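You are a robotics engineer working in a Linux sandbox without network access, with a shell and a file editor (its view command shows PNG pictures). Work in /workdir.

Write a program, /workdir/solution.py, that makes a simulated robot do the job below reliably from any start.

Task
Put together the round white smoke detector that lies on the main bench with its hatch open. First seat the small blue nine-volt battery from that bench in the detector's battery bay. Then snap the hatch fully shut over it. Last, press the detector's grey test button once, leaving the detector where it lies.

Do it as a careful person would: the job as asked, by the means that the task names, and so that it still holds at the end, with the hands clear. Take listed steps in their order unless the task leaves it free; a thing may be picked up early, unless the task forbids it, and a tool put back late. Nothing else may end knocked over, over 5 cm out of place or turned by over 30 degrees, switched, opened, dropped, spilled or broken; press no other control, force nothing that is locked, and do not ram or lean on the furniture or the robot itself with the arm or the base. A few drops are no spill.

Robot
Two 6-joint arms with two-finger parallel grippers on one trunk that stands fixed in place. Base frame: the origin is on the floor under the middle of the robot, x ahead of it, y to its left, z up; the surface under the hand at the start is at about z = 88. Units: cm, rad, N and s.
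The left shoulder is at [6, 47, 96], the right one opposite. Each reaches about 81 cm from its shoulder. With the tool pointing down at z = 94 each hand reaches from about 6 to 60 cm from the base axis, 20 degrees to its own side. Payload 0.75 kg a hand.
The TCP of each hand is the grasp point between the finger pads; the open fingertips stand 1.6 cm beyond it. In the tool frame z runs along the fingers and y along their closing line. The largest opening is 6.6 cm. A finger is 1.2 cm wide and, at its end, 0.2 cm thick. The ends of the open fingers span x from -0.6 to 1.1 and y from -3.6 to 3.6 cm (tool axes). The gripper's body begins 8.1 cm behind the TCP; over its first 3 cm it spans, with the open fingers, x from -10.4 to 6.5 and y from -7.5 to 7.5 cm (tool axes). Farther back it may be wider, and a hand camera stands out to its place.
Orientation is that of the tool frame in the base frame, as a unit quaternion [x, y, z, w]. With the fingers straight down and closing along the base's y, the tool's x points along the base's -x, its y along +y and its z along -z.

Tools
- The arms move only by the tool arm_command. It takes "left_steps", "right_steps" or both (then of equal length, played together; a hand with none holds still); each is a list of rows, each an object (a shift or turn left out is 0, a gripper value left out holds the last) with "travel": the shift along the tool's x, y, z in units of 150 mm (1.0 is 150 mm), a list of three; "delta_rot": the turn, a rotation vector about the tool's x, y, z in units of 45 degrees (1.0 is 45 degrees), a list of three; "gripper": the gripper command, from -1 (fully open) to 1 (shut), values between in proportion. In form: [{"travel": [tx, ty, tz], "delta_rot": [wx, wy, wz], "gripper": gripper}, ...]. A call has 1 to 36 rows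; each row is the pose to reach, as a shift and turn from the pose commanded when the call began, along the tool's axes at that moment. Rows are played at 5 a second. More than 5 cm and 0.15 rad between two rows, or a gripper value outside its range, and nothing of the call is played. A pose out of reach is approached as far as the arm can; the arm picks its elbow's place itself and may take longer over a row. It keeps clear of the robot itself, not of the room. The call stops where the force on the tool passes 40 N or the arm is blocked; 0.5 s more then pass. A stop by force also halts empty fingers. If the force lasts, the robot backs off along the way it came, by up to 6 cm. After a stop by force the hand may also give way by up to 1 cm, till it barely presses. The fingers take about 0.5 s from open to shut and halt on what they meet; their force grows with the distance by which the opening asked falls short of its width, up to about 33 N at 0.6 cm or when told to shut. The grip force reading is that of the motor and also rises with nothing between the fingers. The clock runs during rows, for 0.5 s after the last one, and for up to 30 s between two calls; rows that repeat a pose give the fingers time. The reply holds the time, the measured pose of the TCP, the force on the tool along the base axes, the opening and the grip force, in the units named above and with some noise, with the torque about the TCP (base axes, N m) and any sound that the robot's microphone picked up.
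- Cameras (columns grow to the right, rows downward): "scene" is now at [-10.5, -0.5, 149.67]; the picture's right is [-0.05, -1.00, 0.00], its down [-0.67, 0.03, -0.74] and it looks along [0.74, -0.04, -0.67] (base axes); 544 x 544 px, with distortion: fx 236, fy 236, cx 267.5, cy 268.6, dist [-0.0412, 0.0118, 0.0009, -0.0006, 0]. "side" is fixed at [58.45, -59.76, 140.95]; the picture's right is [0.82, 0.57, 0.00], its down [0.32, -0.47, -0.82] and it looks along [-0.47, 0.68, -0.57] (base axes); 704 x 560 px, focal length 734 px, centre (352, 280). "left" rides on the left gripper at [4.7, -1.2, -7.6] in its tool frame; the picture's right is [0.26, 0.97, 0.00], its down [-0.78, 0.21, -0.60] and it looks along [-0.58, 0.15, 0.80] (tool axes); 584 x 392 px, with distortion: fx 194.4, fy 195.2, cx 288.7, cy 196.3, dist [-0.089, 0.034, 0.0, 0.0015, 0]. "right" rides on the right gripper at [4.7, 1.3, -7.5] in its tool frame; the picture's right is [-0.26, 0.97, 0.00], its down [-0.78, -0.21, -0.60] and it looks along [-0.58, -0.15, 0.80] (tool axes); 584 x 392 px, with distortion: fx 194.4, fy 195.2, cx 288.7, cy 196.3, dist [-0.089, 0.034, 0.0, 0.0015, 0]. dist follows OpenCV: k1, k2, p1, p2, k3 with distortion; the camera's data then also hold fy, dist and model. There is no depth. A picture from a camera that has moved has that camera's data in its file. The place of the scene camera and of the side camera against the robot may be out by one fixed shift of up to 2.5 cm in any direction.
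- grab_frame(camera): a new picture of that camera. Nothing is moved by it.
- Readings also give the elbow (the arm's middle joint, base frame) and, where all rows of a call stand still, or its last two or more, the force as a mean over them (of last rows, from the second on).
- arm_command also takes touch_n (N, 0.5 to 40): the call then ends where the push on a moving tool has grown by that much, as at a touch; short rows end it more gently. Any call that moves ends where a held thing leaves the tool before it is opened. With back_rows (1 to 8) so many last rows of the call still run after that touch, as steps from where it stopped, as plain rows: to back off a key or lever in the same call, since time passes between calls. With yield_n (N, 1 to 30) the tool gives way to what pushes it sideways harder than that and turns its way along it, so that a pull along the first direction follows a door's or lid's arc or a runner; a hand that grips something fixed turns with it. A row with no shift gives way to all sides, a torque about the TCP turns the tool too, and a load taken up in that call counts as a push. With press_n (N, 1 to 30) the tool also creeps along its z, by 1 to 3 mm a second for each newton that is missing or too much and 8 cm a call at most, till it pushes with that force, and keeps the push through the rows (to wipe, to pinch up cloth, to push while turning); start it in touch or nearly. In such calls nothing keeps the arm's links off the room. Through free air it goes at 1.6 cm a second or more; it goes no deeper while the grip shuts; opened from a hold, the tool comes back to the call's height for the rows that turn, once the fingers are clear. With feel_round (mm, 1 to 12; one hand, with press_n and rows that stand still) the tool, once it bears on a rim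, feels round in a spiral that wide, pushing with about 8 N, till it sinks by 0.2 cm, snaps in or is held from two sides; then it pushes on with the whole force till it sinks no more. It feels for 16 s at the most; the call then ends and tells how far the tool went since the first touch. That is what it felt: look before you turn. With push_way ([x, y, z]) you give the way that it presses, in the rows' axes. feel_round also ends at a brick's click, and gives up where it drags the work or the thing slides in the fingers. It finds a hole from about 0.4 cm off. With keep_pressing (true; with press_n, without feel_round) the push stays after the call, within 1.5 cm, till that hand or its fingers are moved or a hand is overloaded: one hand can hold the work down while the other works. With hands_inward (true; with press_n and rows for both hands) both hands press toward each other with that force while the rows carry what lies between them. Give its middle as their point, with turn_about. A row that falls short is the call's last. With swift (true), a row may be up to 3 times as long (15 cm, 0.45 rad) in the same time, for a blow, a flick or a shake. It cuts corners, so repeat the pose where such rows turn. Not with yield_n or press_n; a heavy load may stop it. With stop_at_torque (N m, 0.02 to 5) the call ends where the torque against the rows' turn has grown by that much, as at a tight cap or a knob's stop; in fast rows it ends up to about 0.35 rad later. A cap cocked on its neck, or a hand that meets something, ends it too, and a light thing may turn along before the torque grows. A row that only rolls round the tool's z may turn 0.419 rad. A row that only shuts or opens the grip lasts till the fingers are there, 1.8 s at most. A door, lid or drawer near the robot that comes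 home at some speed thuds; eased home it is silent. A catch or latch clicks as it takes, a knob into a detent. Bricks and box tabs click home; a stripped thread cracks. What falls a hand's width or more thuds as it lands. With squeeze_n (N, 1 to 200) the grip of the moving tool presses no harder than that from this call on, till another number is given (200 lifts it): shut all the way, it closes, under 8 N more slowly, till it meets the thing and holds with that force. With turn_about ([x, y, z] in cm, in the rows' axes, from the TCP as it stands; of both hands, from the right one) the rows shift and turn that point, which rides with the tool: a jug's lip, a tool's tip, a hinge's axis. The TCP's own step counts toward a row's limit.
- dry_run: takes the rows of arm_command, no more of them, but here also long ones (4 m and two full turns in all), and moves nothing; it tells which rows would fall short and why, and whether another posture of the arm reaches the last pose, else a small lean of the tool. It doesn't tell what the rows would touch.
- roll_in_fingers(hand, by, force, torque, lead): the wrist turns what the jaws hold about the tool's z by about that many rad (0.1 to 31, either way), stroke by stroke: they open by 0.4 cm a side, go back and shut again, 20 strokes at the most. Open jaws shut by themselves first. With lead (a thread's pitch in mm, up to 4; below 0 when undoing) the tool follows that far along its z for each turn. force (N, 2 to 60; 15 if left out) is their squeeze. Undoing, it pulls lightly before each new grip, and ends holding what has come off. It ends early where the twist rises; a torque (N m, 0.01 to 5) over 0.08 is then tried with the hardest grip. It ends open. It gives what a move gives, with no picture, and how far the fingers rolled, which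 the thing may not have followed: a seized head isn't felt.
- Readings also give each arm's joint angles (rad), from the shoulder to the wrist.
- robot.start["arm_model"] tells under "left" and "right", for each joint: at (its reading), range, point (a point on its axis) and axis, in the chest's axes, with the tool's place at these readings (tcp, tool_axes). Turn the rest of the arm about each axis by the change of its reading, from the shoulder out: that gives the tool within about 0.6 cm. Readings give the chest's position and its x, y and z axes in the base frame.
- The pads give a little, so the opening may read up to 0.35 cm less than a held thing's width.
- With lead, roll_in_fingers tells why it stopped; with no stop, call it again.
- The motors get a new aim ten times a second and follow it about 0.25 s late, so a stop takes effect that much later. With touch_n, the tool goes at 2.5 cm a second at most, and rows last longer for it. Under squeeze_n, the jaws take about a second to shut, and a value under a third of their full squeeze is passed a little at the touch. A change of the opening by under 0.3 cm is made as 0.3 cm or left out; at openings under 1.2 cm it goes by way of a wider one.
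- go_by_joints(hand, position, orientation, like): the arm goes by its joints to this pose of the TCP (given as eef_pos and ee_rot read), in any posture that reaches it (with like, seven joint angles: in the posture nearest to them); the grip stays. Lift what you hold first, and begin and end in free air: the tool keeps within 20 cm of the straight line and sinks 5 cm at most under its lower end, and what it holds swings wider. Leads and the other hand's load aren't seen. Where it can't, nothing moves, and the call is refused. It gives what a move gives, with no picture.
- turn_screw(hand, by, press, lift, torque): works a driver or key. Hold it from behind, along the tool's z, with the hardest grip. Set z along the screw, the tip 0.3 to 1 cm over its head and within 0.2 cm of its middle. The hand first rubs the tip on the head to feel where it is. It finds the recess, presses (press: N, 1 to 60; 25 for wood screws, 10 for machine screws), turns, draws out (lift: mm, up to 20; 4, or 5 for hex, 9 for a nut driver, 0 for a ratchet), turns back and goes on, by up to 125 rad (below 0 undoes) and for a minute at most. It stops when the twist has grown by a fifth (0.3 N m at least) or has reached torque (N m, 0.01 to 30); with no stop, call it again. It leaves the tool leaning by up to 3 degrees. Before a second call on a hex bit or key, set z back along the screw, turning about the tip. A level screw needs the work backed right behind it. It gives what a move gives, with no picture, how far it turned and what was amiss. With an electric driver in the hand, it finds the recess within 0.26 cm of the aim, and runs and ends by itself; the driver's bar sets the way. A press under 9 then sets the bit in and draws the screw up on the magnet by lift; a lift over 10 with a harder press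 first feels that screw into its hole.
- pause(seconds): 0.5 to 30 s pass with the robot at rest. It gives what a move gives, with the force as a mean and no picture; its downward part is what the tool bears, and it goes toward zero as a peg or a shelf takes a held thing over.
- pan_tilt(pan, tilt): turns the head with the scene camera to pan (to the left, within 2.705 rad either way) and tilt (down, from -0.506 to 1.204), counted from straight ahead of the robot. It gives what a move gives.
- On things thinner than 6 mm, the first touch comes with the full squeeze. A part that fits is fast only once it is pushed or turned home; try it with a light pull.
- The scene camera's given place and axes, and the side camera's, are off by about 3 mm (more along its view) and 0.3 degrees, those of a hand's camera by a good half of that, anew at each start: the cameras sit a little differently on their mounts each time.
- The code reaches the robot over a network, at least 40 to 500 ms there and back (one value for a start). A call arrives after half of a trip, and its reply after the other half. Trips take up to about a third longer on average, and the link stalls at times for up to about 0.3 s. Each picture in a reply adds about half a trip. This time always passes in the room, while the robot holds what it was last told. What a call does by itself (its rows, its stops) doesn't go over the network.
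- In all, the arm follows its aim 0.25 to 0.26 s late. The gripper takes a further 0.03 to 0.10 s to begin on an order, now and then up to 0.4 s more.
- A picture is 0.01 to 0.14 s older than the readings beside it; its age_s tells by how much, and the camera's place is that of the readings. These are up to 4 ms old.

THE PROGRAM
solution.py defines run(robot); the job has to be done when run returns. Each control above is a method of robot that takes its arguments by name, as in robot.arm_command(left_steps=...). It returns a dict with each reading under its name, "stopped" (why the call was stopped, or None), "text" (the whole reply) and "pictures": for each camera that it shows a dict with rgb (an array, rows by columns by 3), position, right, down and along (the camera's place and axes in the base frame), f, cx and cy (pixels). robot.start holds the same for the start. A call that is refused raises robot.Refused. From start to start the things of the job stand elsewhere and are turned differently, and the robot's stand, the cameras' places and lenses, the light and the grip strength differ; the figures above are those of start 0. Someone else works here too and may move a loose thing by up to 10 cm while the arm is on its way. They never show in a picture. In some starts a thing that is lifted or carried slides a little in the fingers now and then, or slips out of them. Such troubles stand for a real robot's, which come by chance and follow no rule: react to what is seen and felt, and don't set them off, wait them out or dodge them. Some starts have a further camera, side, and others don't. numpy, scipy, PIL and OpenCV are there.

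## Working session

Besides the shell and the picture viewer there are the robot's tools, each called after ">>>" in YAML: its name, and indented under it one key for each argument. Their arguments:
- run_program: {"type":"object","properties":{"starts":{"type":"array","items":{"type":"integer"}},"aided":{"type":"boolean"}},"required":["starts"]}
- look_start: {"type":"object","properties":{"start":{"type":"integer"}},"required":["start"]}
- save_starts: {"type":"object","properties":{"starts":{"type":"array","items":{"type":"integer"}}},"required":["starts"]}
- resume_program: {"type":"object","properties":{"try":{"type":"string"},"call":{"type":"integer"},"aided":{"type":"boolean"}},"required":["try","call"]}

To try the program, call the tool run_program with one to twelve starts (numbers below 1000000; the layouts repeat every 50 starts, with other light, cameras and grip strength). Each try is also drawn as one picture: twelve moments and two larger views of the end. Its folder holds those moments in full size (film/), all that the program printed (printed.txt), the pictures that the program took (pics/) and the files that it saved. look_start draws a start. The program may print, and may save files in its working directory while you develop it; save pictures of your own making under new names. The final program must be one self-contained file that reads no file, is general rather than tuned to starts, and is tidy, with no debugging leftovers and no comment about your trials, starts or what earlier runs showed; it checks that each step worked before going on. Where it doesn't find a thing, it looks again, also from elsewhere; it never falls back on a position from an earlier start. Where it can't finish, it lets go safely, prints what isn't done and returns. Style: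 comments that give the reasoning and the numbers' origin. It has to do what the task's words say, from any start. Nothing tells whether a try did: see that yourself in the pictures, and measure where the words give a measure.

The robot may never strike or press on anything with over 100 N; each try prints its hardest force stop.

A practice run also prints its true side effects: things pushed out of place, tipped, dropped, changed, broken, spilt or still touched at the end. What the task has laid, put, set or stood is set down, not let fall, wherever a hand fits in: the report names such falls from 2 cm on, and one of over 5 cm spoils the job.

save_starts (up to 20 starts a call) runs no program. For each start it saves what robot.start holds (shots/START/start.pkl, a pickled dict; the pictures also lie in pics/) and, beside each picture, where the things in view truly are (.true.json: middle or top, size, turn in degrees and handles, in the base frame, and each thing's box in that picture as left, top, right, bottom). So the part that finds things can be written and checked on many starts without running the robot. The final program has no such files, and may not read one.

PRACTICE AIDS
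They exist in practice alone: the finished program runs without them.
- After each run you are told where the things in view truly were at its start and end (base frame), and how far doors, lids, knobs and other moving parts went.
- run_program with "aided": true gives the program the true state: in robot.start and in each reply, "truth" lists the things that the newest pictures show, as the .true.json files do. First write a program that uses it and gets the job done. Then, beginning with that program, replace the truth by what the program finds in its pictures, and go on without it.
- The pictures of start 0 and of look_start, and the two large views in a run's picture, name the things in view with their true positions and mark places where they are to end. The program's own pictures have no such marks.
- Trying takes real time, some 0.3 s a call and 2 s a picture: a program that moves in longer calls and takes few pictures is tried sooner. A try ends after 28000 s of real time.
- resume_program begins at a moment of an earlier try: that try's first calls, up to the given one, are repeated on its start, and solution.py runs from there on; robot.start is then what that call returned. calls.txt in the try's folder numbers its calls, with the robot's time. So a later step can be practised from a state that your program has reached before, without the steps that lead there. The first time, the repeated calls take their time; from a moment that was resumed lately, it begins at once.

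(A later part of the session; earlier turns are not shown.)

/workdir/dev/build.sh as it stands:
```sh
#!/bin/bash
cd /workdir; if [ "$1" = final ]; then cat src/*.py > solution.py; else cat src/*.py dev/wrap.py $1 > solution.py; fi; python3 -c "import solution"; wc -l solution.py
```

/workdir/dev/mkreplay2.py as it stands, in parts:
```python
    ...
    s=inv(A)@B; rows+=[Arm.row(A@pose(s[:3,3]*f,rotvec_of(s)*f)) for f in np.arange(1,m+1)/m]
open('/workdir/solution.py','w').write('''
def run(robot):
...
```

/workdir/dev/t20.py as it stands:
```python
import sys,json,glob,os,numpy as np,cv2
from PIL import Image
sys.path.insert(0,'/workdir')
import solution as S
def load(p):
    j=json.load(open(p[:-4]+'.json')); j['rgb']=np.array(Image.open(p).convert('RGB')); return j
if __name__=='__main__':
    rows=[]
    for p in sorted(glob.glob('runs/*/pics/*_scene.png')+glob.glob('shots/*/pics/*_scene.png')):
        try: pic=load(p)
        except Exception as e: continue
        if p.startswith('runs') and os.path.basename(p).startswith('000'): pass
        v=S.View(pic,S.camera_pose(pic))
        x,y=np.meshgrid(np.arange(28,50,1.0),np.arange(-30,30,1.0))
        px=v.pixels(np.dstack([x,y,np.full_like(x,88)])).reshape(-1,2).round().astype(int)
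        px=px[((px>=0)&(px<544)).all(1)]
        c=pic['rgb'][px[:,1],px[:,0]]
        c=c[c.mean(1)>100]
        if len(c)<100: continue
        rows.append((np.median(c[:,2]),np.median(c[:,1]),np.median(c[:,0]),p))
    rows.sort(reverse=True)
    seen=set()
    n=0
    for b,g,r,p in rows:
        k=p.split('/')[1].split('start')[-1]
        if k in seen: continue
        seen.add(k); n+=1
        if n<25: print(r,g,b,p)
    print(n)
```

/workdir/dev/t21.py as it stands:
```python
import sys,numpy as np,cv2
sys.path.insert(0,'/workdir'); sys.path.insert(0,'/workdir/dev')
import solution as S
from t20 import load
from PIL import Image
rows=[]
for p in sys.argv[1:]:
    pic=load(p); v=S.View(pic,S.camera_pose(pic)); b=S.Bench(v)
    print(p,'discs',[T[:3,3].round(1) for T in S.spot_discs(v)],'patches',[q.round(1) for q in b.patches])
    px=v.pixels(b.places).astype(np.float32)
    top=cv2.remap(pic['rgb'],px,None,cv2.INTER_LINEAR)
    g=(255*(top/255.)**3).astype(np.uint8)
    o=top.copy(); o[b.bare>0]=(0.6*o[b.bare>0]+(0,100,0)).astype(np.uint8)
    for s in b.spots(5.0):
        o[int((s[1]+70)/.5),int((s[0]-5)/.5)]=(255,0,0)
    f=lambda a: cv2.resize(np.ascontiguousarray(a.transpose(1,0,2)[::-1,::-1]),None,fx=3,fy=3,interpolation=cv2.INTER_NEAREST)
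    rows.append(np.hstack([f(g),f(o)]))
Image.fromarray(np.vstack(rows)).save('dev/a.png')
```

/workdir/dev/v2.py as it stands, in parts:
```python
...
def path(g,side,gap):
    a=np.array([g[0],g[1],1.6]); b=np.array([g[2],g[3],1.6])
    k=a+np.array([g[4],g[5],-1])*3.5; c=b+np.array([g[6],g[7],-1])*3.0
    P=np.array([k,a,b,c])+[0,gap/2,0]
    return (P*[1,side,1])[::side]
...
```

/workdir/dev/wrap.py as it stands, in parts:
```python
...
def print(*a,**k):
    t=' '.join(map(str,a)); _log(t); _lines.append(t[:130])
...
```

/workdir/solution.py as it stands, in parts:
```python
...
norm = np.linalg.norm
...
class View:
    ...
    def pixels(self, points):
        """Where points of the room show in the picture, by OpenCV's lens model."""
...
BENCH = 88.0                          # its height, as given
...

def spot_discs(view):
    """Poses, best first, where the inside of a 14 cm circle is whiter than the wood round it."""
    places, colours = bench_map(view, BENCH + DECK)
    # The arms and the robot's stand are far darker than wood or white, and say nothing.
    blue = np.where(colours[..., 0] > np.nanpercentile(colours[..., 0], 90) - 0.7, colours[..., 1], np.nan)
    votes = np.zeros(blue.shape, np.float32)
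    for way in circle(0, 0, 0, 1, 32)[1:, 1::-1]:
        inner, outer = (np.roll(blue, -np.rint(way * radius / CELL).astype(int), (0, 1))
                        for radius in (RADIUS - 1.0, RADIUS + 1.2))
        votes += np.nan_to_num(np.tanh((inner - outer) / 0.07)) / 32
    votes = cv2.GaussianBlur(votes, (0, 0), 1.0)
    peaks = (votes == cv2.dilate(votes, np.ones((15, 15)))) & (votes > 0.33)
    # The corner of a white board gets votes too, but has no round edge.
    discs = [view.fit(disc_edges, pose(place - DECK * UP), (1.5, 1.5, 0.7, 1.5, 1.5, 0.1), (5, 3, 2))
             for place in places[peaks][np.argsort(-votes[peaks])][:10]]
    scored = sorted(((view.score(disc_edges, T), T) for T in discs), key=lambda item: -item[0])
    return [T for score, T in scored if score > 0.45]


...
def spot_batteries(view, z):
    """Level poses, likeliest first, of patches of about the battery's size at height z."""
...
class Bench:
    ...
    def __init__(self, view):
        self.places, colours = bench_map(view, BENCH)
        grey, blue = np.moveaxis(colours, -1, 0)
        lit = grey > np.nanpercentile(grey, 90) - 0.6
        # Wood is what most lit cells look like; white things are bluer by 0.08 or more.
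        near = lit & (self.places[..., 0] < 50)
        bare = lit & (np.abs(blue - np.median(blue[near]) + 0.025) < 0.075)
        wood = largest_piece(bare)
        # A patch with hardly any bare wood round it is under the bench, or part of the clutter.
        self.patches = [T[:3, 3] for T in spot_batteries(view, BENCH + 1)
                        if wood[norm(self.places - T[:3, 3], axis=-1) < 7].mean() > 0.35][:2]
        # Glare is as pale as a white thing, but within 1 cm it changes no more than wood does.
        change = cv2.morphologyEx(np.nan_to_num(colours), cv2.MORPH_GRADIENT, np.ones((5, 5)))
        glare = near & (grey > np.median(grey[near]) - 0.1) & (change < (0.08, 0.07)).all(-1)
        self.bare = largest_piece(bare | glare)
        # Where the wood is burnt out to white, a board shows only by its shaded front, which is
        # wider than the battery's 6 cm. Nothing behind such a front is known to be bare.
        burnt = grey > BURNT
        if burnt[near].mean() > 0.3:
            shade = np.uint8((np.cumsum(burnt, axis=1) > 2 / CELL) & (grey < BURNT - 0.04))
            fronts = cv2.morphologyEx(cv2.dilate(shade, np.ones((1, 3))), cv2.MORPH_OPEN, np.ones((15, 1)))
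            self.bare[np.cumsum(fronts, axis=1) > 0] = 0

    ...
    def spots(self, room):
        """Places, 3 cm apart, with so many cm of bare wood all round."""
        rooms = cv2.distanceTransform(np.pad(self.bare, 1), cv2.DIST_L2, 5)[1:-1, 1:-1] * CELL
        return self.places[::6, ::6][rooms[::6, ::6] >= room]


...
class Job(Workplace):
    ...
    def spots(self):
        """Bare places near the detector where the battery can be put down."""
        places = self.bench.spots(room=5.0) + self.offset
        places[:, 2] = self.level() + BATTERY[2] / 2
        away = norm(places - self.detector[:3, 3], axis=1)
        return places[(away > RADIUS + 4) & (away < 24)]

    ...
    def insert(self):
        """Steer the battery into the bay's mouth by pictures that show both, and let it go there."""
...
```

View /workdir/dev/a.png

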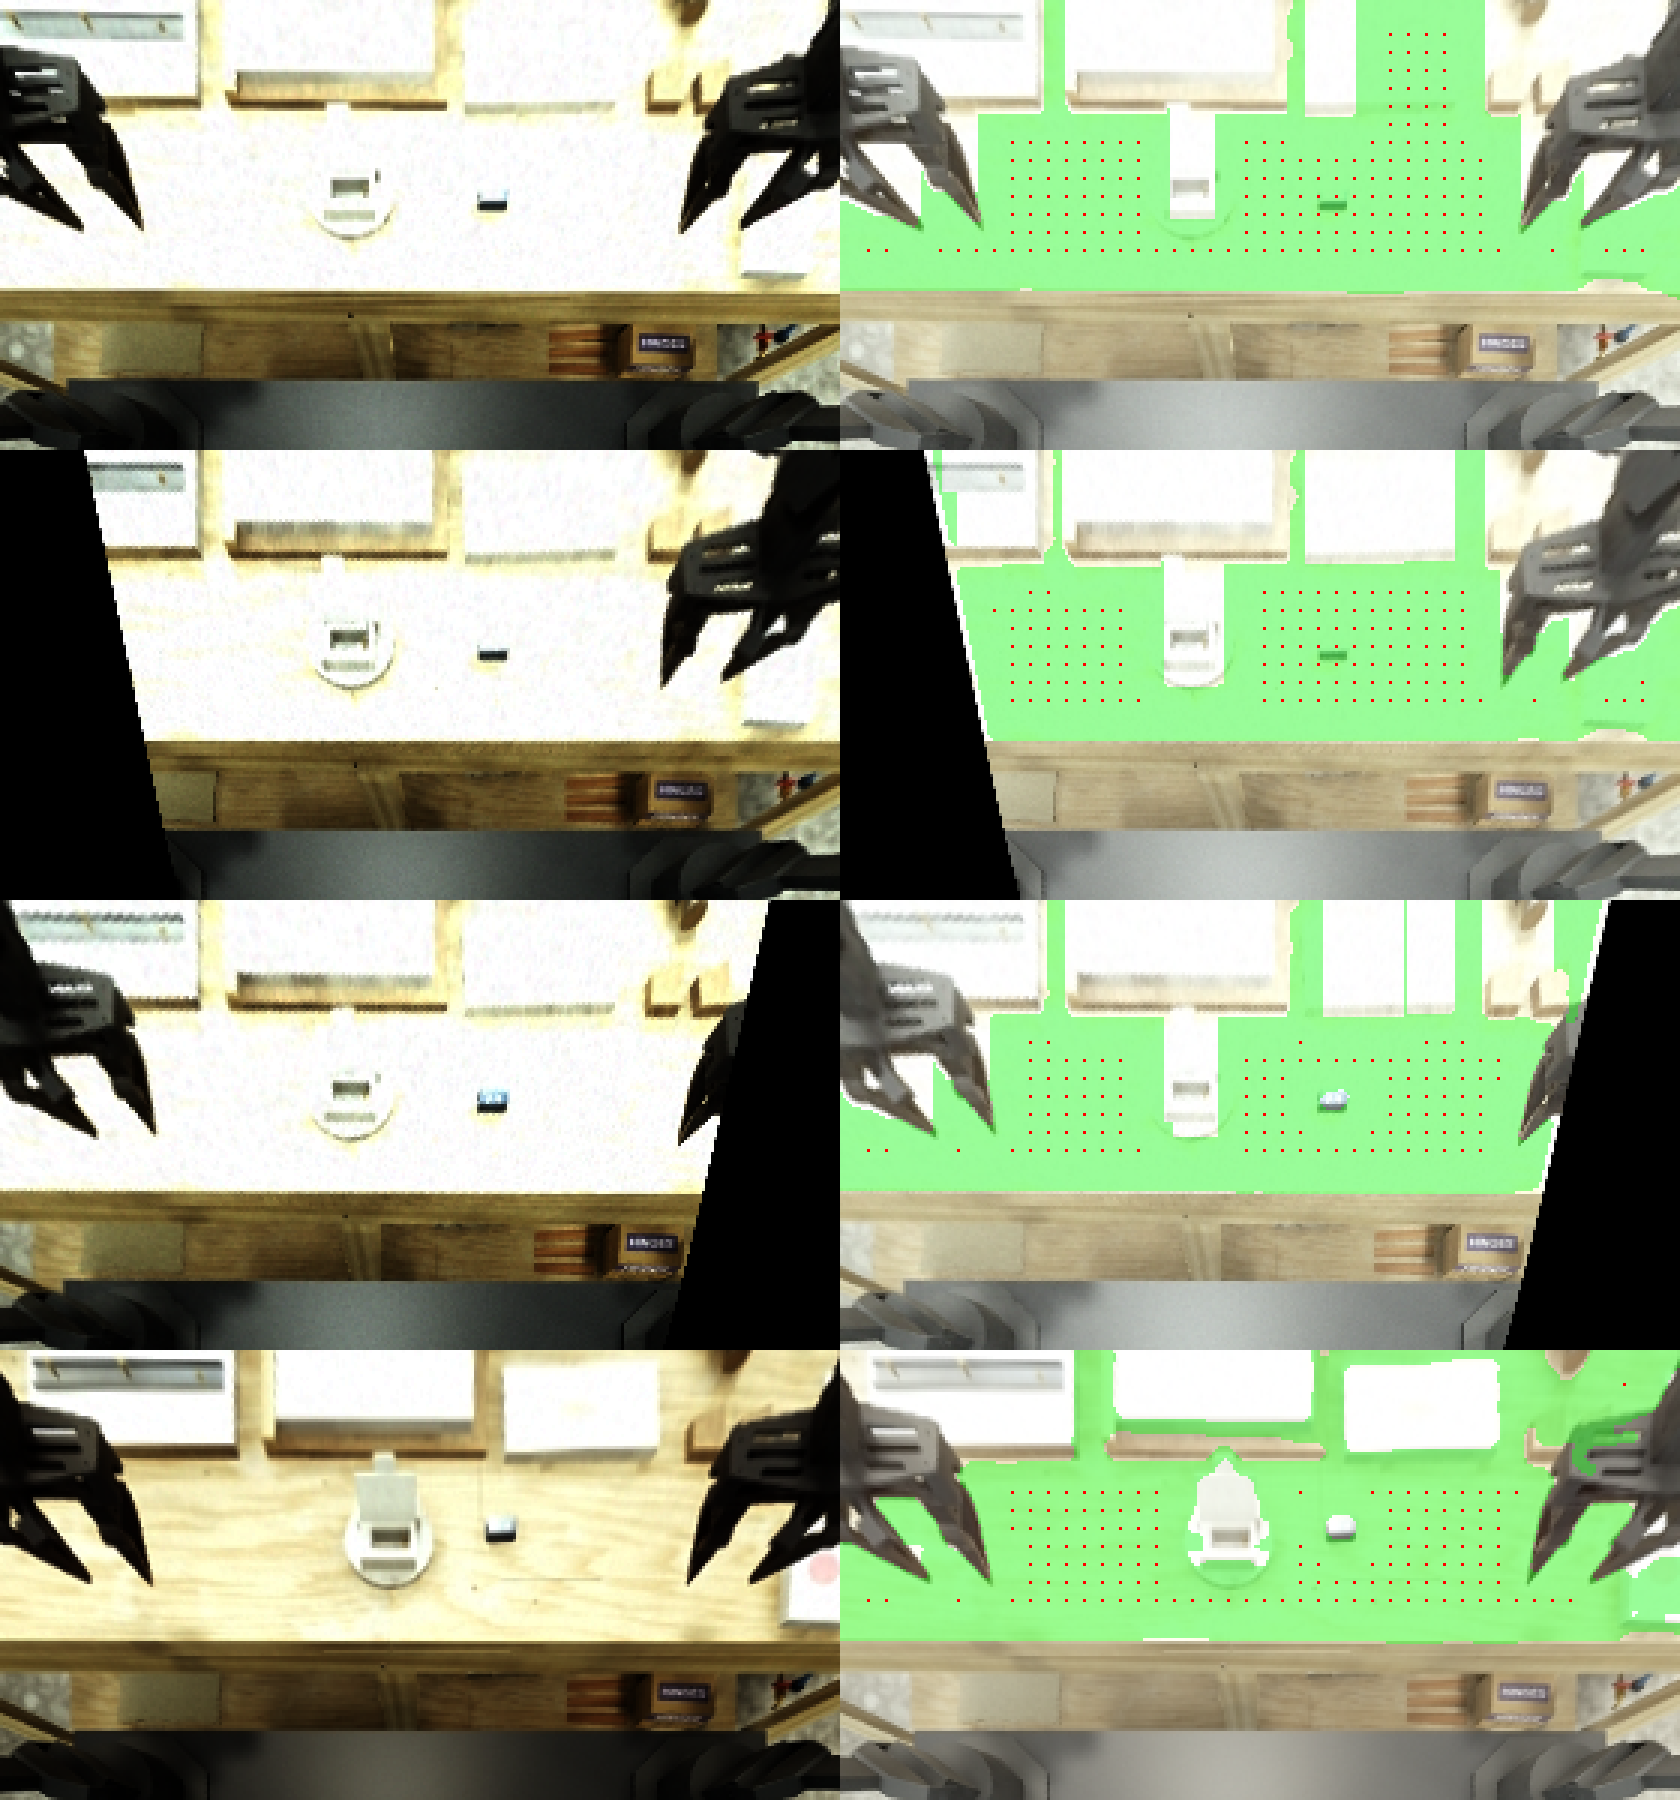

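```bash
cd /workdir && cat > dev/t23.py <<'E'
import sys,glob,json,numpy as np,cv2,re
sys.path.insert(0,'/workdir'); sys.path.insert(0,'/workdir/dev')
from t20 import load
from multiprocessing import Pool
src=open('solution.py').read()
def mod(th):
    g={'__name__':'m'}; s=src.replace('BURNT - 0.04',f'BURNT - {th}') if th is not None else src.replace('burnt[near].mean() > 0.3','False')
    s=s.replace("for T in spot_batteries(view, BENCH + 1)","for T in []")
    exec(s,g); return g
M={th:mod(th) for th in (None,0.04,0.025,0.015)}
def work(p):
    pic=load(p); S=M[None]
    v=S['View'](pic,S['camera_pose'](pic)); d=S['spot_discs'](v)
    d=[T for T in d if 30<T[0,3]<50 and -8<T[1,3]<18]
    if not d: return None
    det=d[0][:3,3]; rng=np.random.default_rng(0)
    px=v.pixels(np.array([det+(dx,dy,0) for dx in (-5,0,5) for dy in (-25,-18,15,20)])).round().astype(int)
    b=np.median(pic['rgb'][px[:,1],px[:,0],2])
    out=[]
    base=cv2.GaussianBlur(pic['rgb'].astype(np.float32),(0,0),0.5)
    for level in (235,250,262,275):
        q=dict(pic); q['rgb']=np.clip(np.clip(base*level/b,0,255)+rng.normal(0,3,base.shape),0,255).astype(np.uint8)
        row=[]
        for th,S in M.items():
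            s=S['Bench'](S['View'](q,S['camera_pose'](q))).spots(5.0)
            a=np.linalg.norm(s[:,:2]-det[:2],axis=1); s=s[(a>11)&(a<24)]
            row.append((len(s),(s[:,0]>det[0]+12.5).sum()))
        out.append(row)
    return out
ps={}
for p in sorted(glob.glob('runs/0[123]*/pics/007_scene.png')): ps[p.split('start')[1].split('/')[0]]=p
with Pool(4) as P: R=np.array([r for r in P.map(work,list(ps.values())) if r is not None])
print(R.shape)
for i,l in enumerate((235,250,262,275)):
    for j,th in enumerate(M):
        print(l,th,'spots min/10%/median',R[:,i,j,0].min(),np.percentile(R[:,i,j,0],10),np.median(R[:,i,j,0]),'on boards: starts',(R[:,i,j,1]>0).sum(),'mean',R[:,i,j,1].mean().round(2))
E
OMP_NUM_THREADS=1 python3 dev/t23.py
```

```text
(92, 4, 4, 2)
235 None spots min/10%/median 10 26.1 46.5 on boards: starts 1 mean 0.03
235 0.04 spots min/10%/median 10 24.2 45.0 on boards: starts 1 mean 0.03
235 0.025 spots min/10%/median 10 22.2 43.5 on boards: starts 1 mean 0.03
235 0.015 spots min/10%/median 10 17.2 43.0 on boards: starts 1 mean 0.03
250 None spots min/10%/median 13 22.1 47.5 on boards: starts 9 mean 0.3
250 0.04 spots min/10%/median 12 21.1 40.5 on boards: starts 0 mean 0.0
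250 0.025 spots min/10%/median 12 19.1 38.5 on boards: starts 0 mean 0.0
250 0.015 spots min/10%/median 12 19.0 36.5 on boards: starts 0 mean 0.0
262 None spots min/10%/median 15 24.1 54.5 on boards: starts 5 mean 0.08
262 0.04 spots min/10%/median 15 24.1 52.0 on boards: starts 1 mean 0.01
262 0.025 spots min/10%/median 14 24.1 50.0 on boards: starts 1 mean 0.01
262 0.015 spots min/10%/median 14 23.2 48.0 on boards: starts 1 mean 0.01
275 None spots min/10%/median 15 25.0 57.0 on boards: starts 8 mean 0.14
275 0.04 spots min/10%/median 15 25.0 54.0 on boards: starts 0 mean 0.0
275 0.025 spots min/10%/median 15 25.0 54.0 on boards: starts 0 mean 0.0
275 0.015 spots min/10%/median 15 25.0 53.0 on boards: starts 0 mean 0.0
```

```bash
cd /workdir && sed -i 's/grey < BURNT - 0.04/grey < BURNT - 0.025/' src/27*.py && python3 - <<'E'
import glob
p=glob.glob('/workdir/src/27*.py')[0]
s=open(p).read()
old="""        # Where the wood is burnt out to white, a board shows only by its shaded front, which is
        # wider than the battery's 6 cm. Nothing behind such a front is known to be bare.
"""
new="""        # Where the wood is burnt out to white, a board shows only by its shaded front: a shade past
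        # the bench's edge that is 7.5 cm wide, unlike the battery's. Nothing behind it is known to be bare.
"""
assert old in s
open(p,'w').write(s.replace(old,new))
E
dev/build.sh final && python3 dev/lint.py && diff dev/solution_final_037.py solution.py; md5sum solution.py; python3 dev/t21.py runs/037_start172/pics/007_scene.png
```

```text
1626 solution.py
unused ['_', 'run']
battery_top {'eye'}
battery_print {'eye'}
battery_face {'eye'}
disc_edges {'eye'}
   no doc __init__ 8
   no doc __init__ 8
   no doc __init__ 21
   no doc __init__ 15
   no doc __init__ 8
   no doc __init__ 11
582 119
485a486
> BURNT = np.log(246 + 20)              # the greyness of a pixel that is within its noise of 255
677a679,685
>         # Where the wood is burnt out to white, a board shows only by its shaded front: a shade past
>         # the bench's edge that is 7.5 cm wide, unlike the battery's. Nothing behind it is known to be bare.
>         burnt = grey > BURNT
>         if burnt[near].mean() > 0.3:
>             shade = np.uint8((np.cumsum(burnt, axis=1) > 2 / CELL) & (grey < BURNT - 0.025))
>             fronts = cv2.morphologyEx(cv2.dilate(shade, np.ones((1, 3))), cv2.MORPH_OPEN, np.ones((15, 1)))
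>             self.bare[np.cumsum(fronts, axis=1) > 0] = 0
0e7b6c6e5bd63c9cc2cebf6a345ab0ae  solution.py
runs/037_start172/pics/007_scene.png discs [array([ 36.7, -59.5,  87.8])] patches [array([ 45.7, -12.1,  89.1])]
```

>>> run_program:
  starts: [172,201,204,206,210,213,215,219,224,227,231,235]
  aided: false

```text
start 172: the program ran to its end; ended at 261 s after 119 calls; force stops 0; side effects: none; picture: runs/038_start172/film.png
truly, at the start (base frame, cm): nine-volt battery middle [44.1, -12.6, 88.8], turned 91.0 degrees; detector battery bay top [43.0, 9.9, 89.2], turned -90.0 degrees; battery hatch middle [46.1, 10.0, 94.8], turned to 105.0 degrees (shut 0.0, open 105.0); detector test button middle [48.0, 11.0, 92.2], slid to -0.0 (shut 0.0, open 0.4); smoke detector middle [45.0, 10.0, 89.8], turned -90.0 degrees; marked drawer front middle [69.0, 12.0, 90.1], turned -90.0 degrees; filled trim board middle [65.0, -20.0, 88.9], turned -88.0 degrees
truly, at the end (base frame, cm): nine-volt battery middle [42.8, 10.1, 90.0], turned -90.0 degrees; detector battery bay top [42.9, 10.0, 89.2], turned -90.0 degrees; battery hatch middle [42.0, 10.1, 91.6], turned to -0.0 degrees (shut 0.0, open 105.0); detector test button middle [47.9, 11.1, 92.2], slid to -0.0 (shut 0.0, open 0.4); freshly filled sample board middle [40.0, -58.0, 88.9], turned -93.0 degrees; smoke detector middle [44.9, 10.1, 89.8], turned -90.0 degrees; mitred return piece middle [62.0, -40.0, 88.9], turned -90.0 degrees; mitred return piece middle [62.0, -47.5, 88.9], turned -85.0 degrees
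truly, parts that move: battery hatch turns from 0 (shut) to 105 (open) degrees: 105 at the start, -0 to 105 on the way, -0 at the end; detector test button slides from 0 (shut) to 4 (open) mm: -0 at the start, -0 to 4 on the way, -0 at the end; nailer safety nose slides from 0 (shut) to 6 (open) mm: -0 at the start, -0 to -0 on the way, -0 at the end; glue gun trigger slides from 0 (shut) to 9 (open) mm: -0 at the start, -0 to -0 on the way, -0 at the end; glue gun switch turns from -25 (shut) to 25 (open) degrees: -25 at the start, -25 to -25 on the way, -25 at the end; heat gun trigger slides from 0 (shut) to 7 (open) mm: -0 at the start, -0 to -0 on the way, -0 at the end; battery contact springs slides from 0 (shut) to 5 (open) mm: -0 at the start, -0 to 0.9 on the way, 0.8 at the end
Trying again: the battery is not where it was.
Done: the battery is seated, the hatch is shut and the test button has been pressed.

start 201: the program ran to its end; ended at 163 s after 71 calls; force stops 0; side effects: none; picture: runs/038_start201/film.png
truly, at the start (base frame, cm): nine-volt battery middle [40.6, -30.7, 88.8], turned 88.0 degrees; detector battery bay top [43.0, -0.1, 89.2], turned -90.0 degrees; battery hatch middle [46.1, 0.0, 94.8], turned to 105.0 degrees (shut 0.0, open 105.0); detector test button middle [48.0, 1.0, 92.2], slid to -0.0 (shut 0.0, open 0.4); battery contact springs middle [43.0, -2.5, 90.2], slid to -0.0 (shut 0.0, open 0.5); smoke detector middle [45.0, 0.0, 89.8], turned -90.0 degrees; filled trim board middle [65.0, -30.0, 88.9], turned -88.0 degrees; mitred return piece middle [62.0, -50.0, 88.9], turned -90.0 degrees; marked drawer front middle [69.0, 2.0, 90.1], turned -90.0 degrees
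truly, at the end (base frame, cm): nine-volt battery middle [42.9, 0.1, 90.0], turned -90.0 degrees; detector battery bay top [43.0, -0.1, 89.2], turned -90.0 degrees; battery hatch middle [42.1, 0.0, 91.6], turned to -0.0 degrees (shut 0.0, open 105.0); detector test button middle [48.0, 1.0, 92.2], slid to -0.0 (shut 0.0, open 0.4); battery contact springs middle [43.0, -2.6, 90.2], slid to 0.08 (shut 0.0, open 0.5); freshly filled sample board middle [40.0, -68.0, 88.9], turned -93.0 degrees; smoke detector middle [45.0, 0.0, 89.8], turned -90.0 degrees
truly, parts that move: battery hatch turns from 0 (shut) to 105 (open) degrees: 105 at the start, -0 to 105 on the way, -0 at the end; detector test button slides from 0 (shut) to 4 (open) mm: -0 at the start, -0 to 4 on the way, -0 at the end; battery contact springs slides from 0 (shut) to 5 (open) mm: -0 at the start, -0 to 0.8 on the way, 0.8 at the end; glue gun switch turns from -25 (shut) to 25 (open) degrees: -25 at the start, -25 to -25 on the way, -25 at the end; glue gun trigger slides from 0 (shut) to 9 (open) mm: -0 at the start, -0 to -0 on the way, -0 at the end; right runner screw slides from 0 (shut) to 14 (open) mm: 14 at the start, 14 to 14 on the way, 14 at the end; middle runner screw slides from 0 (shut) to 14 (open) mm: 0 at the start, 0 to 0 on the way, 0 at the end
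Trying again: the battery is not where it was.
Done: the battery is seated, the hatch is shut and the test button has been pressed.

start 204: the program ran to its end; ended at 110 s after 51 calls; force stops 0; side effects: none; picture: runs/038_start204/film.png
truly, at the start (base frame, cm): nine-volt battery middle [36.5, -20.7, 88.8], turned -95.0 degrees; detector battery bay top [33.0, 4.9, 89.2], turned -90.0 degrees; battery hatch middle [36.1, 5.0, 94.8], turned to 105.0 degrees (shut 0.0, open 105.0); detector test button middle [38.0, 6.0, 92.2], slid to -0.0 (shut 0.0, open 0.4); battery contact springs middle [33.0, 2.5, 90.2], slid to -0.0 (shut 0.0, open 0.5); smoke detector middle [35.0, 5.0, 89.8], turned -90.0 degrees; filled trim board middle [55.0, -25.0, 88.9], turned -88.0 degrees; marked drawer front middle [59.0, 7.0, 90.1], turned -90.0 degrees
truly, at the end (base frame, cm): nine-volt battery middle [33.0, 5.1, 90.0], turned -90.0 degrees; detector battery bay top [33.0, 5.0, 89.2], turned -90.0 degrees; battery hatch middle [32.1, 5.1, 91.6], turned to -0.0 degrees (shut 0.0, open 105.0); detector test button middle [38.0, 6.1, 92.2], slid to -0.0 (shut 0.0, open 0.4); smoke detector middle [35.0, 5.1, 89.8], turned -90.0 degrees; mitred return piece middle [52.0, -45.0, 88.9], turned -90.0 degrees; freshly filled sample board middle [30.0, -63.0, 88.9], turned -93.0 degrees; battery contact springs middle [33.0, 2.5, 90.2], slid to 0.08 (shut 0.0, open 0.5); filled trim board middle [55.0, -25.0, 88.9], turned -88.0 degrees; mitred return piece middle [52.0, -52.5, 88.9], turned -85.0 degrees
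truly, parts that move: battery hatch turns from 0 (shut) to 105 (open) degrees: 105 at the start, -0 to 105 on the way, -0 at the end; detector test button slides from 0 (shut) to 4 (open) mm: -0 at the start, -0 to 4 on the way, -0 at the end; battery contact springs slides from 0 (shut) to 5 (open) mm: -0 at the start, -0 to 1.9 on the way, 0.8 at the end; glue gun switch turns from -25 (shut) to 25 (open) degrees: -25 at the start, -25 to -25 on the way, -25 at the end; glue gun trigger slides from 0 (shut) to 9 (open) mm: -0 at the start, -0 to -0 on the way, -0 at the end; middle runner screw slides from 0 (shut) to 14 (open) mm: 0 at the start, 0 to 0 on the way, 0 at the end
Done: the battery is seated, the hatch is shut and the test button has been pressed.

start 206: the program ran to its end; ended at 164 s after 90 calls; force stops 0; side effects: none; picture: runs/038_start206/film.png
truly, at the start (base frame, cm): nine-volt battery middle [29.5, -13.4, 88.8], turned -63.0 degrees; detector battery bay top [38.0, 14.9, 89.2], turned -90.0 degrees; battery hatch middle [41.1, 15.0, 94.8], turned to 105.0 degrees (shut 0.0, open 105.0); detector test button middle [43.0, 16.0, 92.2], slid to -0.0 (shut 0.0, open 0.4); battery contact springs middle [38.0, 12.5, 90.2], slid to -0.0 (shut 0.0, open 0.5); smoke detector middle [40.0, 15.0, 89.8], turned -90.0 degrees; filled trim board middle [60.0, -15.0, 88.9], turned -88.0 degrees; marked drawer front middle [64.0, 17.0, 90.1], turned -90.0 degrees
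truly, at the end (base frame, cm): nine-volt battery middle [37.9, 15.2, 90.0], turned -90.0 degrees; detector battery bay top [38.0, 15.0, 89.2], turned -90.0 degrees; battery hatch middle [37.0, 15.1, 91.6], turned to -0.0 degrees (shut 0.0, open 105.0); detector test button middle [43.0, 16.1, 92.2], slid to -0.0 (shut 0.0, open 0.4); freshly filled sample board middle [35.0, -53.0, 88.9], turned -93.0 degrees; battery contact springs middle [38.0, 12.5, 90.2], slid to 0.08 (shut 0.0, open 0.5); smoke detector middle [40.0, 15.1, 89.8], turned -90.0 degrees; mitred return piece middle [57.0, -35.0, 88.9], turned -90.0 degrees; mitred return piece middle [57.0, -42.5, 88.9], turned -85.0 degrees
truly, parts that move: battery hatch turns from 0 (shut) to 105 (open) degrees: 105 at the start, -0 to 105 on the way, -0 at the end; detector test button slides from 0 (shut) to 4 (open) mm: -0 at the start, -0 to 4 on the way, -0 at the end; battery contact springs slides from 0 (shut) to 5 (open) mm: -0 at the start, -0 to 1.1 on the way, 0.8 at the end
Trying again: the battery is not where it was.
Done: the battery is seated, the hatch is shut and the test button has been pressed.

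start 210: the program ran to its end; ended at 111 s after 54 calls; force stops 0; side effects: none; picture: runs/038_start210/film.png
truly, at the start (base frame, cm): nine-volt battery middle [38.6, -11.6, 88.8], turned -110.0 degrees; detector battery bay top [38.0, -0.1, 89.2], turned -90.0 degrees; battery hatch middle [41.1, 0.0, 94.8], turned to 105.0 degrees (shut 0.0, open 105.0); detector test button middle [43.0, 1.0, 92.2], slid to -0.0 (shut 0.0, open 0.4); battery contact springs middle [38.0, -2.5, 90.2], slid to -0.0 (shut 0.0, open 0.5); smoke detector middle [40.0, 0.0, 89.8], turned -90.0 degrees; marked drawer front middle [64.0, 2.0, 90.1], turned -90.0 degrees; filled trim board middle [60.0, -30.0, 88.9], turned -88.0 degrees
truly, at the end (base frame, cm): nine-volt battery middle [38.3, 0.2, 90.0], turned -90.0 degrees; detector battery bay top [38.1, 0.1, 89.2], turned -90.0 degrees; battery hatch middle [37.1, 0.2, 91.6], turned to -0.0 degrees (shut 0.0, open 105.0); detector test button middle [43.1, 1.1, 92.2], slid to -0.0 (shut 0.0, open 0.4); battery contact springs middle [38.1, -2.4, 90.2], slid to 0.08 (shut 0.0, open 0.5); filled trim board middle [60.0, -30.0, 88.9], turned -88.0 degrees; smoke detector middle [40.1, 0.2, 89.8], turned -90.0 degrees; freshly filled sample board middle [35.0, -68.0, 88.9], turned -93.0 degrees; mitred return piece middle [57.0, -50.0, 88.9], turned -90.0 degrees; freshly glued block middle [31.0, 74.0, 90.5], turned -88.0 degrees
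truly, parts that move: battery hatch turns from 0 (shut) to 105 (open) degrees: 105 at the start, -0 to 105 on the way, -0 at the end; detector test button slides from 0 (shut) to 4 (open) mm: -0 at the start, -0 to 4 on the way, -0 at the end; battery contact springs slides from 0 (shut) to 5 (open) mm: -0 at the start, -0 to 0.8 on the way, 0.8 at the end; glue gun switch turns from -25 (shut) to 25 (open) degrees: -25 at the start, -25 to -25 on the way, -25 at the end; glue gun trigger slides from 0 (shut) to 9 (open) mm: -0 at the start, -0 to -0 on the way, -0 at the end
Done: the battery is seated, the hatch is shut and the test button has been pressed.

start 213: the program ran to its end; ended at 128 s after 65 calls; force stops 0; side effects: none; picture: runs/038_start213/film.png
truly, at the start (base frame, cm): nine-volt battery middle [43.9, -23.8, 88.8], turned 177.0 degrees; detector battery bay top [38.0, -0.1, 89.2], turned -90.0 degrees; battery hatch middle [41.1, 0.0, 94.8], turned to 105.0 degrees (shut 0.0, open 105.0); detector test button middle [43.0, 1.0, 92.2], slid to -0.0 (shut 0.0, open 0.4); battery contact springs middle [38.0, -2.5, 90.2], slid to -0.0 (shut 0.0, open 0.5); smoke detector middle [40.0, 0.0, 89.8], turned -90.0 degrees; filled trim board middle [60.0, -30.0, 88.9], turned -88.0 degrees; marked drawer front middle [64.0, 2.0, 90.1], turned -90.0 degrees
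truly, at the end (base frame, cm): nine-volt battery middle [38.0, -0.1, 90.0], turned -90.0 degrees; detector battery bay top [37.9, -0.2, 89.2], turned -90.0 degrees; battery hatch middle [37.0, -0.1, 91.6], turned to -0.0 degrees (shut 0.0, open 105.0); detector test button middle [42.9, 0.9, 92.2], slid to -0.0 (shut 0.0, open 0.4); battery contact springs middle [37.9, -2.7, 90.2], slid to 0.08 (shut 0.0, open 0.5); smoke detector middle [39.9, -0.1, 89.8], turned -90.0 degrees; filled trim board middle [60.0, -30.0, 88.9], turned -88.0 degrees; freshly filled sample board middle [35.0, -68.0, 88.9], turned -93.0 degrees; mitred return piece middle [57.0, -50.0, 88.9], turned -90.0 degrees; freshly glued block middle [31.0, 74.0, 90.5], turned -88.0 degrees
truly, parts that move: battery hatch turns from 0 (shut) to 105 (open) degrees: 105 at the start, -0 to 105 on the way, -0 at the end; detector test button slides from 0 (shut) to 4 (open) mm: -0 at the start, -0 to 4 on the way, -0 at the end; battery contact springs slides from 0 (shut) to 5 (open) mm: -0 at the start, -0 to 1.1 on the way, 0.8 at the end; glue gun switch turns from -25 (shut) to 25 (open) degrees: -25 at the start, -25 to -25 on the way, -25 at the end; glue gun trigger slides from 0 (shut) to 9 (open) mm: -0 at the start, -0 to -0 on the way, -0 at the end
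Done: the battery is seated, the hatch is shut and the test button has been pressed.

start 215: the program ran to its end; ended at 136 s after 66 calls; force stops 1, the hardest at 40 N; side effects: none; picture: runs/038_start215/film.png
truly, at the start (base frame, cm): nine-volt battery middle [29.8, -12.6, 88.8], turned -53.0 degrees; detector battery bay top [38.0, -0.1, 89.2], turned -90.0 degrees; battery hatch middle [41.1, 0.0, 94.8], turned to 105.0 degrees (shut 0.0, open 105.0); detector test button middle [43.0, 1.0, 92.2], slid to -0.0 (shut 0.0, open 0.4); battery contact springs middle [38.0, -2.5, 90.2], slid to -0.0 (shut 0.0, open 0.5); smoke detector middle [40.0, 0.0, 89.8], turned -90.0 degrees; filled trim board middle [60.0, -30.0, 88.9], turned -88.0 degrees; marked drawer front middle [64.0, 2.0, 90.1], turned -90.0 degrees
truly, at the end (base frame, cm): nine-volt battery middle [37.9, -0.1, 90.0], turned -90.0 degrees; detector battery bay top [38.0, -0.2, 89.2], turned -90.0 degrees; battery hatch middle [37.0, -0.1, 91.6], turned to -0.0 degrees (shut 0.0, open 105.0); detector test button middle [43.0, 0.9, 92.2], slid to -0.0 (shut 0.0, open 0.4); battery contact springs middle [38.0, -2.7, 90.2], slid to 0.08 (shut 0.0, open 0.5); filled trim board middle [60.0, -30.0, 88.9], turned -88.0 degrees; smoke detector middle [40.0, -0.1, 89.8], turned -90.0 degrees; freshly filled sample board middle [35.0, -68.0, 88.9], turned -93.0 degrees; mitred return piece middle [57.0, -50.0, 88.9], turned -90.0 degrees; freshly glued block middle [31.0, 74.0, 90.5], turned -88.0 degrees
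truly, parts that move: battery hatch turns from 0 (shut) to 105 (open) degrees: 105 at the start, -0 to 105 on the way, -0 at the end; detector test button slides from 0 (shut) to 4 (open) mm: -0 at the start, -0 to 4 on the way, -0 at the end; battery contact springs slides from 0 (shut) to 5 (open) mm: -0 at the start, -0 to 0.8 on the way, 0.8 at the end
Trying again: the battery is not in sight.
Done: the battery is seated, the hatch is shut and the test button has been pressed.

start 219: the program ran to its end; ended at 153 s after 75 calls; force stops 0; side effects: none; picture: runs/038_start219/film.png
truly, at the start (base frame, cm): nine-volt battery middle [36.7, -7.2, 88.8], turned 77.0 degrees; detector battery bay top [38.0, 9.9, 89.2], turned -90.0 degrees; battery hatch middle [41.1, 10.0, 94.8], turned to 105.0 degrees (shut 0.0, open 105.0); smoke detector middle [40.0, 10.0, 89.8], turned -90.0 degrees; battery contact springs middle [38.0, 7.5, 90.2], slid to -0.0 (shut 0.0, open 0.5); marked drawer front middle [64.0, 12.0, 90.1], turned -90.0 degrees; filled trim board middle [60.0, -20.0, 88.9], turned -88.0 degrees
truly, at the end (base frame, cm): nine-volt battery middle [38.2, 10.1, 90.0], turned -89.0 degrees; detector battery bay top [38.0, 9.9, 89.2], turned -89.0 degrees; battery hatch middle [37.1, 10.0, 91.6], turned to -0.0 degrees (shut 0.0, open 105.0); detector test button middle [43.0, 11.1, 92.2], slid to -0.0 (shut 0.0, open 0.4); freshly filled sample board middle [35.0, -58.0, 88.9], turned -93.0 degrees; smoke detector middle [40.0, 10.1, 89.8], turned -89.0 degrees; battery contact springs middle [38.1, 7.4, 90.2], slid to 0.08 (shut 0.0, open 0.5); mitred return piece middle [57.0, -40.0, 88.9], turned -90.0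 degrees; mitred return piece middle [57.0, -47.5, 88.9], turned -85.0 degrees; filled trim board middle [60.0, -20.0, 88.9], turned -88.0 degrees
truly, parts that move: battery hatch turns from 0 (shut) to 105 (open) degrees: 105 at the start, -0 to 105 on the way, -0 at the end; battery contact springs slides from 0 (shut) to 5 (open) mm: -0 at the start, -0 to 0.9 on the way, 0.8 at the end; detector test button slides from 0 (shut) to 4 (open) mm: -0 at the start, -0 to 4 on the way, -0 at the end
Done: the battery is seated, the hatch is shut and the test button has been pressed.

start 224: the program ran to its end; ended at 144 s after 66 calls; force stops 0; side effects: none; picture: runs/038_start224/film.png
truly, at the start (base frame, cm): nine-volt battery middle [36.0, -10.6, 88.8], turned -4.0 degrees; detector battery bay top [38.0, 4.9, 89.2], turned -90.0 degrees; battery hatch middle [41.1, 5.0, 94.8], turned to 105.0 degrees (shut 0.0, open 105.0); detector test button middle [43.0, 6.0, 92.2], slid to -0.0 (shut 0.0, open 0.4); battery contact springs middle [38.0, 2.5, 90.2], slid to -0.0 (shut 0.0, open 0.5); smoke detector middle [40.0, 5.0, 89.8], turned -90.0 degrees; filled trim board middle [60.0, -25.0, 88.9], turned -88.0 degrees; marked drawer front middle [64.0, 7.0, 90.1], turned -90.0 degrees
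truly, at the end (base frame, cm): nine-volt battery middle [37.8, 5.2, 90.0], turned -90.0 degrees; detector battery bay top [38.0, 5.1, 89.2], turned -90.0 degrees; battery hatch middle [37.0, 5.2, 91.6], turned to -0.0 degrees (shut 0.0, open 105.0); detector test button middle [43.0, 6.2, 92.2], slid to -0.0 (shut 0.0, open 0.4); freshly filled sample board middle [35.0, -63.0, 88.9], turned -93.0 degrees; smoke detector middle [40.0, 5.2, 89.8], turned -90.0 degrees; battery contact springs middle [37.9, 2.6, 90.2], slid to 0.08 (shut 0.0, open 0.5); mitred return piece middle [57.0, -45.0, 88.9], turned -90.0 degrees; filled trim board middle [60.0, -25.0, 88.9], turned -88.0 degrees; mitred return piece middle [57.0, -52.5, 88.9], turned -85.0 degrees
truly, parts that move: battery hatch turns from 0 (shut) to 105 (open) degrees: 105 at the start, -0 to 105 on the way, -0 at the end; detector test button slides from 0 (shut) to 4 (open) mm: -0 at the start, -0 to 4 on the way, -0 at the end; battery contact springs slides from 0 (shut) to 5 (open) mm: -0 at the start, -0 to 0.8 on the way, 0.8 at the end; glue gun switch turns from -25 (shut) to 25 (open) degrees: -25 at the start, -25 to -25 on the way, -25 at the end; glue gun trigger slides from 0 (shut) to 9 (open) mm: -0 at the start, -0 to -0 on the way, -0 at the end
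Done: the battery is seated, the hatch is shut and the test button has been pressed.

start 227: the program ran to its end; ended at 149 s after 75 calls; force stops 0; side effects: none; picture: runs/038_start227/film.png
truly, at the start (base frame, cm): nine-volt battery middle [34.7, -14.4, 88.8], turned -137.0 degrees; detector battery bay top [38.0, 9.9, 89.2], turned -90.0 degrees; battery hatch middle [41.1, 10.0, 94.8], turned to 105.0 degrees (shut 0.0, open 105.0); detector test button middle [43.0, 11.0, 92.2], slid to -0.0 (shut 0.0, open 0.4); battery contact springs middle [38.0, 7.5, 90.2], slid to -0.0 (shut 0.0, open 0.5); smoke detector middle [40.0, 10.0, 89.8], turned -90.0 degrees; filled trim board middle [60.0, -20.0, 88.9], turned -88.0 degrees; marked drawer front middle [64.0, 12.0, 90.1], turned -90.0 degrees
truly, at the end (base frame, cm): nine-volt battery middle [38.1, 10.0, 90.0], turned -90.0 degrees; detector battery bay top [38.0, 9.9, 89.2], turned -90.0 degrees; battery hatch middle [37.1, 10.0, 91.6], turned to -0.0 degrees (shut 0.0, open 105.0); detector test button middle [43.0, 11.0, 92.2], slid to -0.0 (shut 0.0, open 0.4); freshly filled sample board middle [35.0, -58.0, 88.9], turned -93.0 degrees; smoke detector middle [40.0, 10.0, 89.8], turned -90.0 degrees; mitred return piece middle [57.0, -40.0, 88.9], turned -90.0 degrees; mitred return piece middle [57.0, -47.5, 88.9], turned -85.0 degrees; filled trim board middle [60.0, -20.0, 88.9], turned -88.0 degrees
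truly, parts that move: battery hatch turns from 0 (shut) to 105 (open) degrees: 105 at the start, -0 to 105 on the way, -0 at the end; detector test button slides from 0 (shut) to 4 (open) mm: -0 at the start, -0 to 4 on the way, -0 at the end; battery contact springs slides from 0 (shut) to 5 (open) mm: -0 at the start, -0 to 0.9 on the way, 0.8 at the end; right runner screw slides from 0 (shut) to 14 (open) mm: 14 at the start, 14 to 14 on the way, 14 at the end
Trying again: the battery has slipped from the fingers.
Done: the battery is seated, the hatch is shut and the test button has been pressed.

start 231: the program ran to its end; ended at 150 s after 60 calls; force stops 0; side effects: none; picture: runs/038_start231/film.png
truly, at the start (base frame, cm): nine-volt battery middle [36.4, -25.2, 88.8], turned -125.0 degrees; detector battery bay top [33.0, 4.9, 89.2], turned -90.0 degrees; battery hatch middle [36.1, 5.0, 94.8], turned to 105.0 degrees (shut 0.0, open 105.0); detector test button middle [38.0, 6.0, 92.2], slid to -0.0 (shut 0.0, open 0.4); battery contact springs middle [33.0, 2.5, 90.2], slid to -0.0 (shut 0.0, open 0.5); smoke detector middle [35.0, 5.0, 89.8], turned -90.0 degrees; filled trim board middle [55.0, -25.0, 88.9], turned -88.0 degrees; marked drawer front middle [59.0, 7.0, 90.1], turned -90.0 degrees
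truly, at the end (base frame, cm): nine-volt battery middle [33.1, 5.1, 90.0], turned -90.0 degrees; detector battery bay top [33.0, 5.0, 89.2], turned -90.0 degrees; battery hatch middle [32.1, 5.1, 91.6], turned to -0.0 degrees (shut 0.0, open 105.0); detector test button middle [38.0, 6.1, 92.2], slid to -0.0 (shut 0.0, open 0.4); smoke detector middle [35.0, 5.1, 89.8], turned -90.0 degrees; mitred return piece middle [52.0, -45.0, 88.9], turned -90.0 degrees; freshly filled sample board middle [30.0, -63.0, 88.9], turned -93.0 degrees; battery contact springs middle [33.0, 2.5, 90.2], slid to 0.08 (shut 0.0, open 0.5); filled trim board middle [55.0, -25.0, 88.9], turned -88.0 degrees; mitred return piece middle [52.0, -52.5, 88.9], turned -85.0 degrees
truly, parts that move: battery hatch turns from 0 (shut) to 105 (open) degrees: 105 at the start, -0 to 105 on the way, -0 at the end; detector test button slides from 0 (shut) to 4 (open) mm: -0 at the start, -0 to 4 on the way, -0 at the end; battery contact springs slides from 0 (shut) to 5 (open) mm: -0 at the start, -0 to 0.8 on the way, 0.8 at the end; glue gun switch turns from -25 (shut) to 25 (open) degrees: -25 at the start, -25 to -25 on the way, -25 at the end; glue gun trigger slides from 0 (shut) to 9 (open) mm: -0 at the start, -0 to -0 on the way, -0 at the end; middle runner screw slides from 0 (shut) to 14 (open) mm: 0 at the start, 0 to 0 on the way, 0 at the end; left runner screw slides from 0 (shut) to 14 (open) mm: 0 at the start, 0 to 0 on the way, 0 at the end
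Done: the battery is seated, the hatch is shut and the test button has been pressed.

start 235: the program ran to its end; ended at 117 s after 57 calls; force stops 0; side effects: none; picture: runs/038_start235/film.png
truly, at the start (base frame, cm): nine-volt battery middle [43.0, -24.3, 88.8], turned -96.0 degrees; detector battery bay top [43.0, -0.1, 89.2], turned -90.0 degrees; battery hatch middle [46.1, 0.0, 94.8], turned to 105.0 degrees (shut 0.0, open 105.0); detector test button middle [48.0, 1.0, 92.2], slid to -0.0 (shut 0.0, open 0.4); freshly filled sample board middle [40.0, -68.0, 88.9], turned -93.0 degrees; smoke detector middle [45.0, 0.0, 89.8], turned -90.0 degrees; glued casing on backer middle [41.0, -95.0, 89.5], turned -88.0 degrees; glued casing on backer middle [52.0, -95.0, 89.5], turned -90.0 degrees; sleeved cable splice middle [65.0, -75.0, 88.5], turned 4.0 degrees; sleeved cable splice middle [65.0, -70.0, 88.5], turned 0.0 degrees; mitred return piece middle [62.0, -57.5, 88.9], turned -85.0 degrees; brad strip middle [65.0, -84.0, 88.1], turned -90.0 degrees; mitred return piece middle [62.0, -50.0, 88.9], turned -90.0 degrees; brad strip middle [65.0, -91.5, 88.1], turned -87.0 degrees
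truly, at the end (base frame, cm): nine-volt battery middle [42.9, -0.1, 90.0], turned -89.0 degrees; detector battery bay top [42.8, -0.2, 89.2], turned -89.0 degrees; battery hatch middle [41.8, -0.1, 91.6], turned to -0.0 degrees (shut 0.0, open 105.0); detector test button middle [47.8, 1.0, 92.2], slid to -0.0 (shut 0.0, open 0.4); freshly filled sample board middle [40.0, -68.0, 88.9], turned -93.0 degrees; smoke detector middle [44.8, -0.1, 89.8], turned -89.0 degrees; mitred return piece middle [62.0, -50.0, 88.9], turned -90.0 degrees; filled trim board middle [65.0, -30.0, 88.9], turned -88.0 degrees
truly, parts that move: battery hatch turns from 0 (shut) to 105 (open) degrees: 105 at the start, -0 to 105 on the way, -0 at the end; detector test button slides from 0 (shut) to 4 (open) mm: -0 at the start, -0 to 4 on the way, -0 at the end; battery contact springs slides from 0 (shut) to 5 (open) mm: -0 at the start, -0 to 0.8 on the way, 0.8 at the end; right runner screw slides from 0 (shut) to 14 (open) mm: 14 at the start, 14 to 14 on the way, 14 at the end
Done: the battery is seated, the hatch is shut and the test button has been pressed.
```

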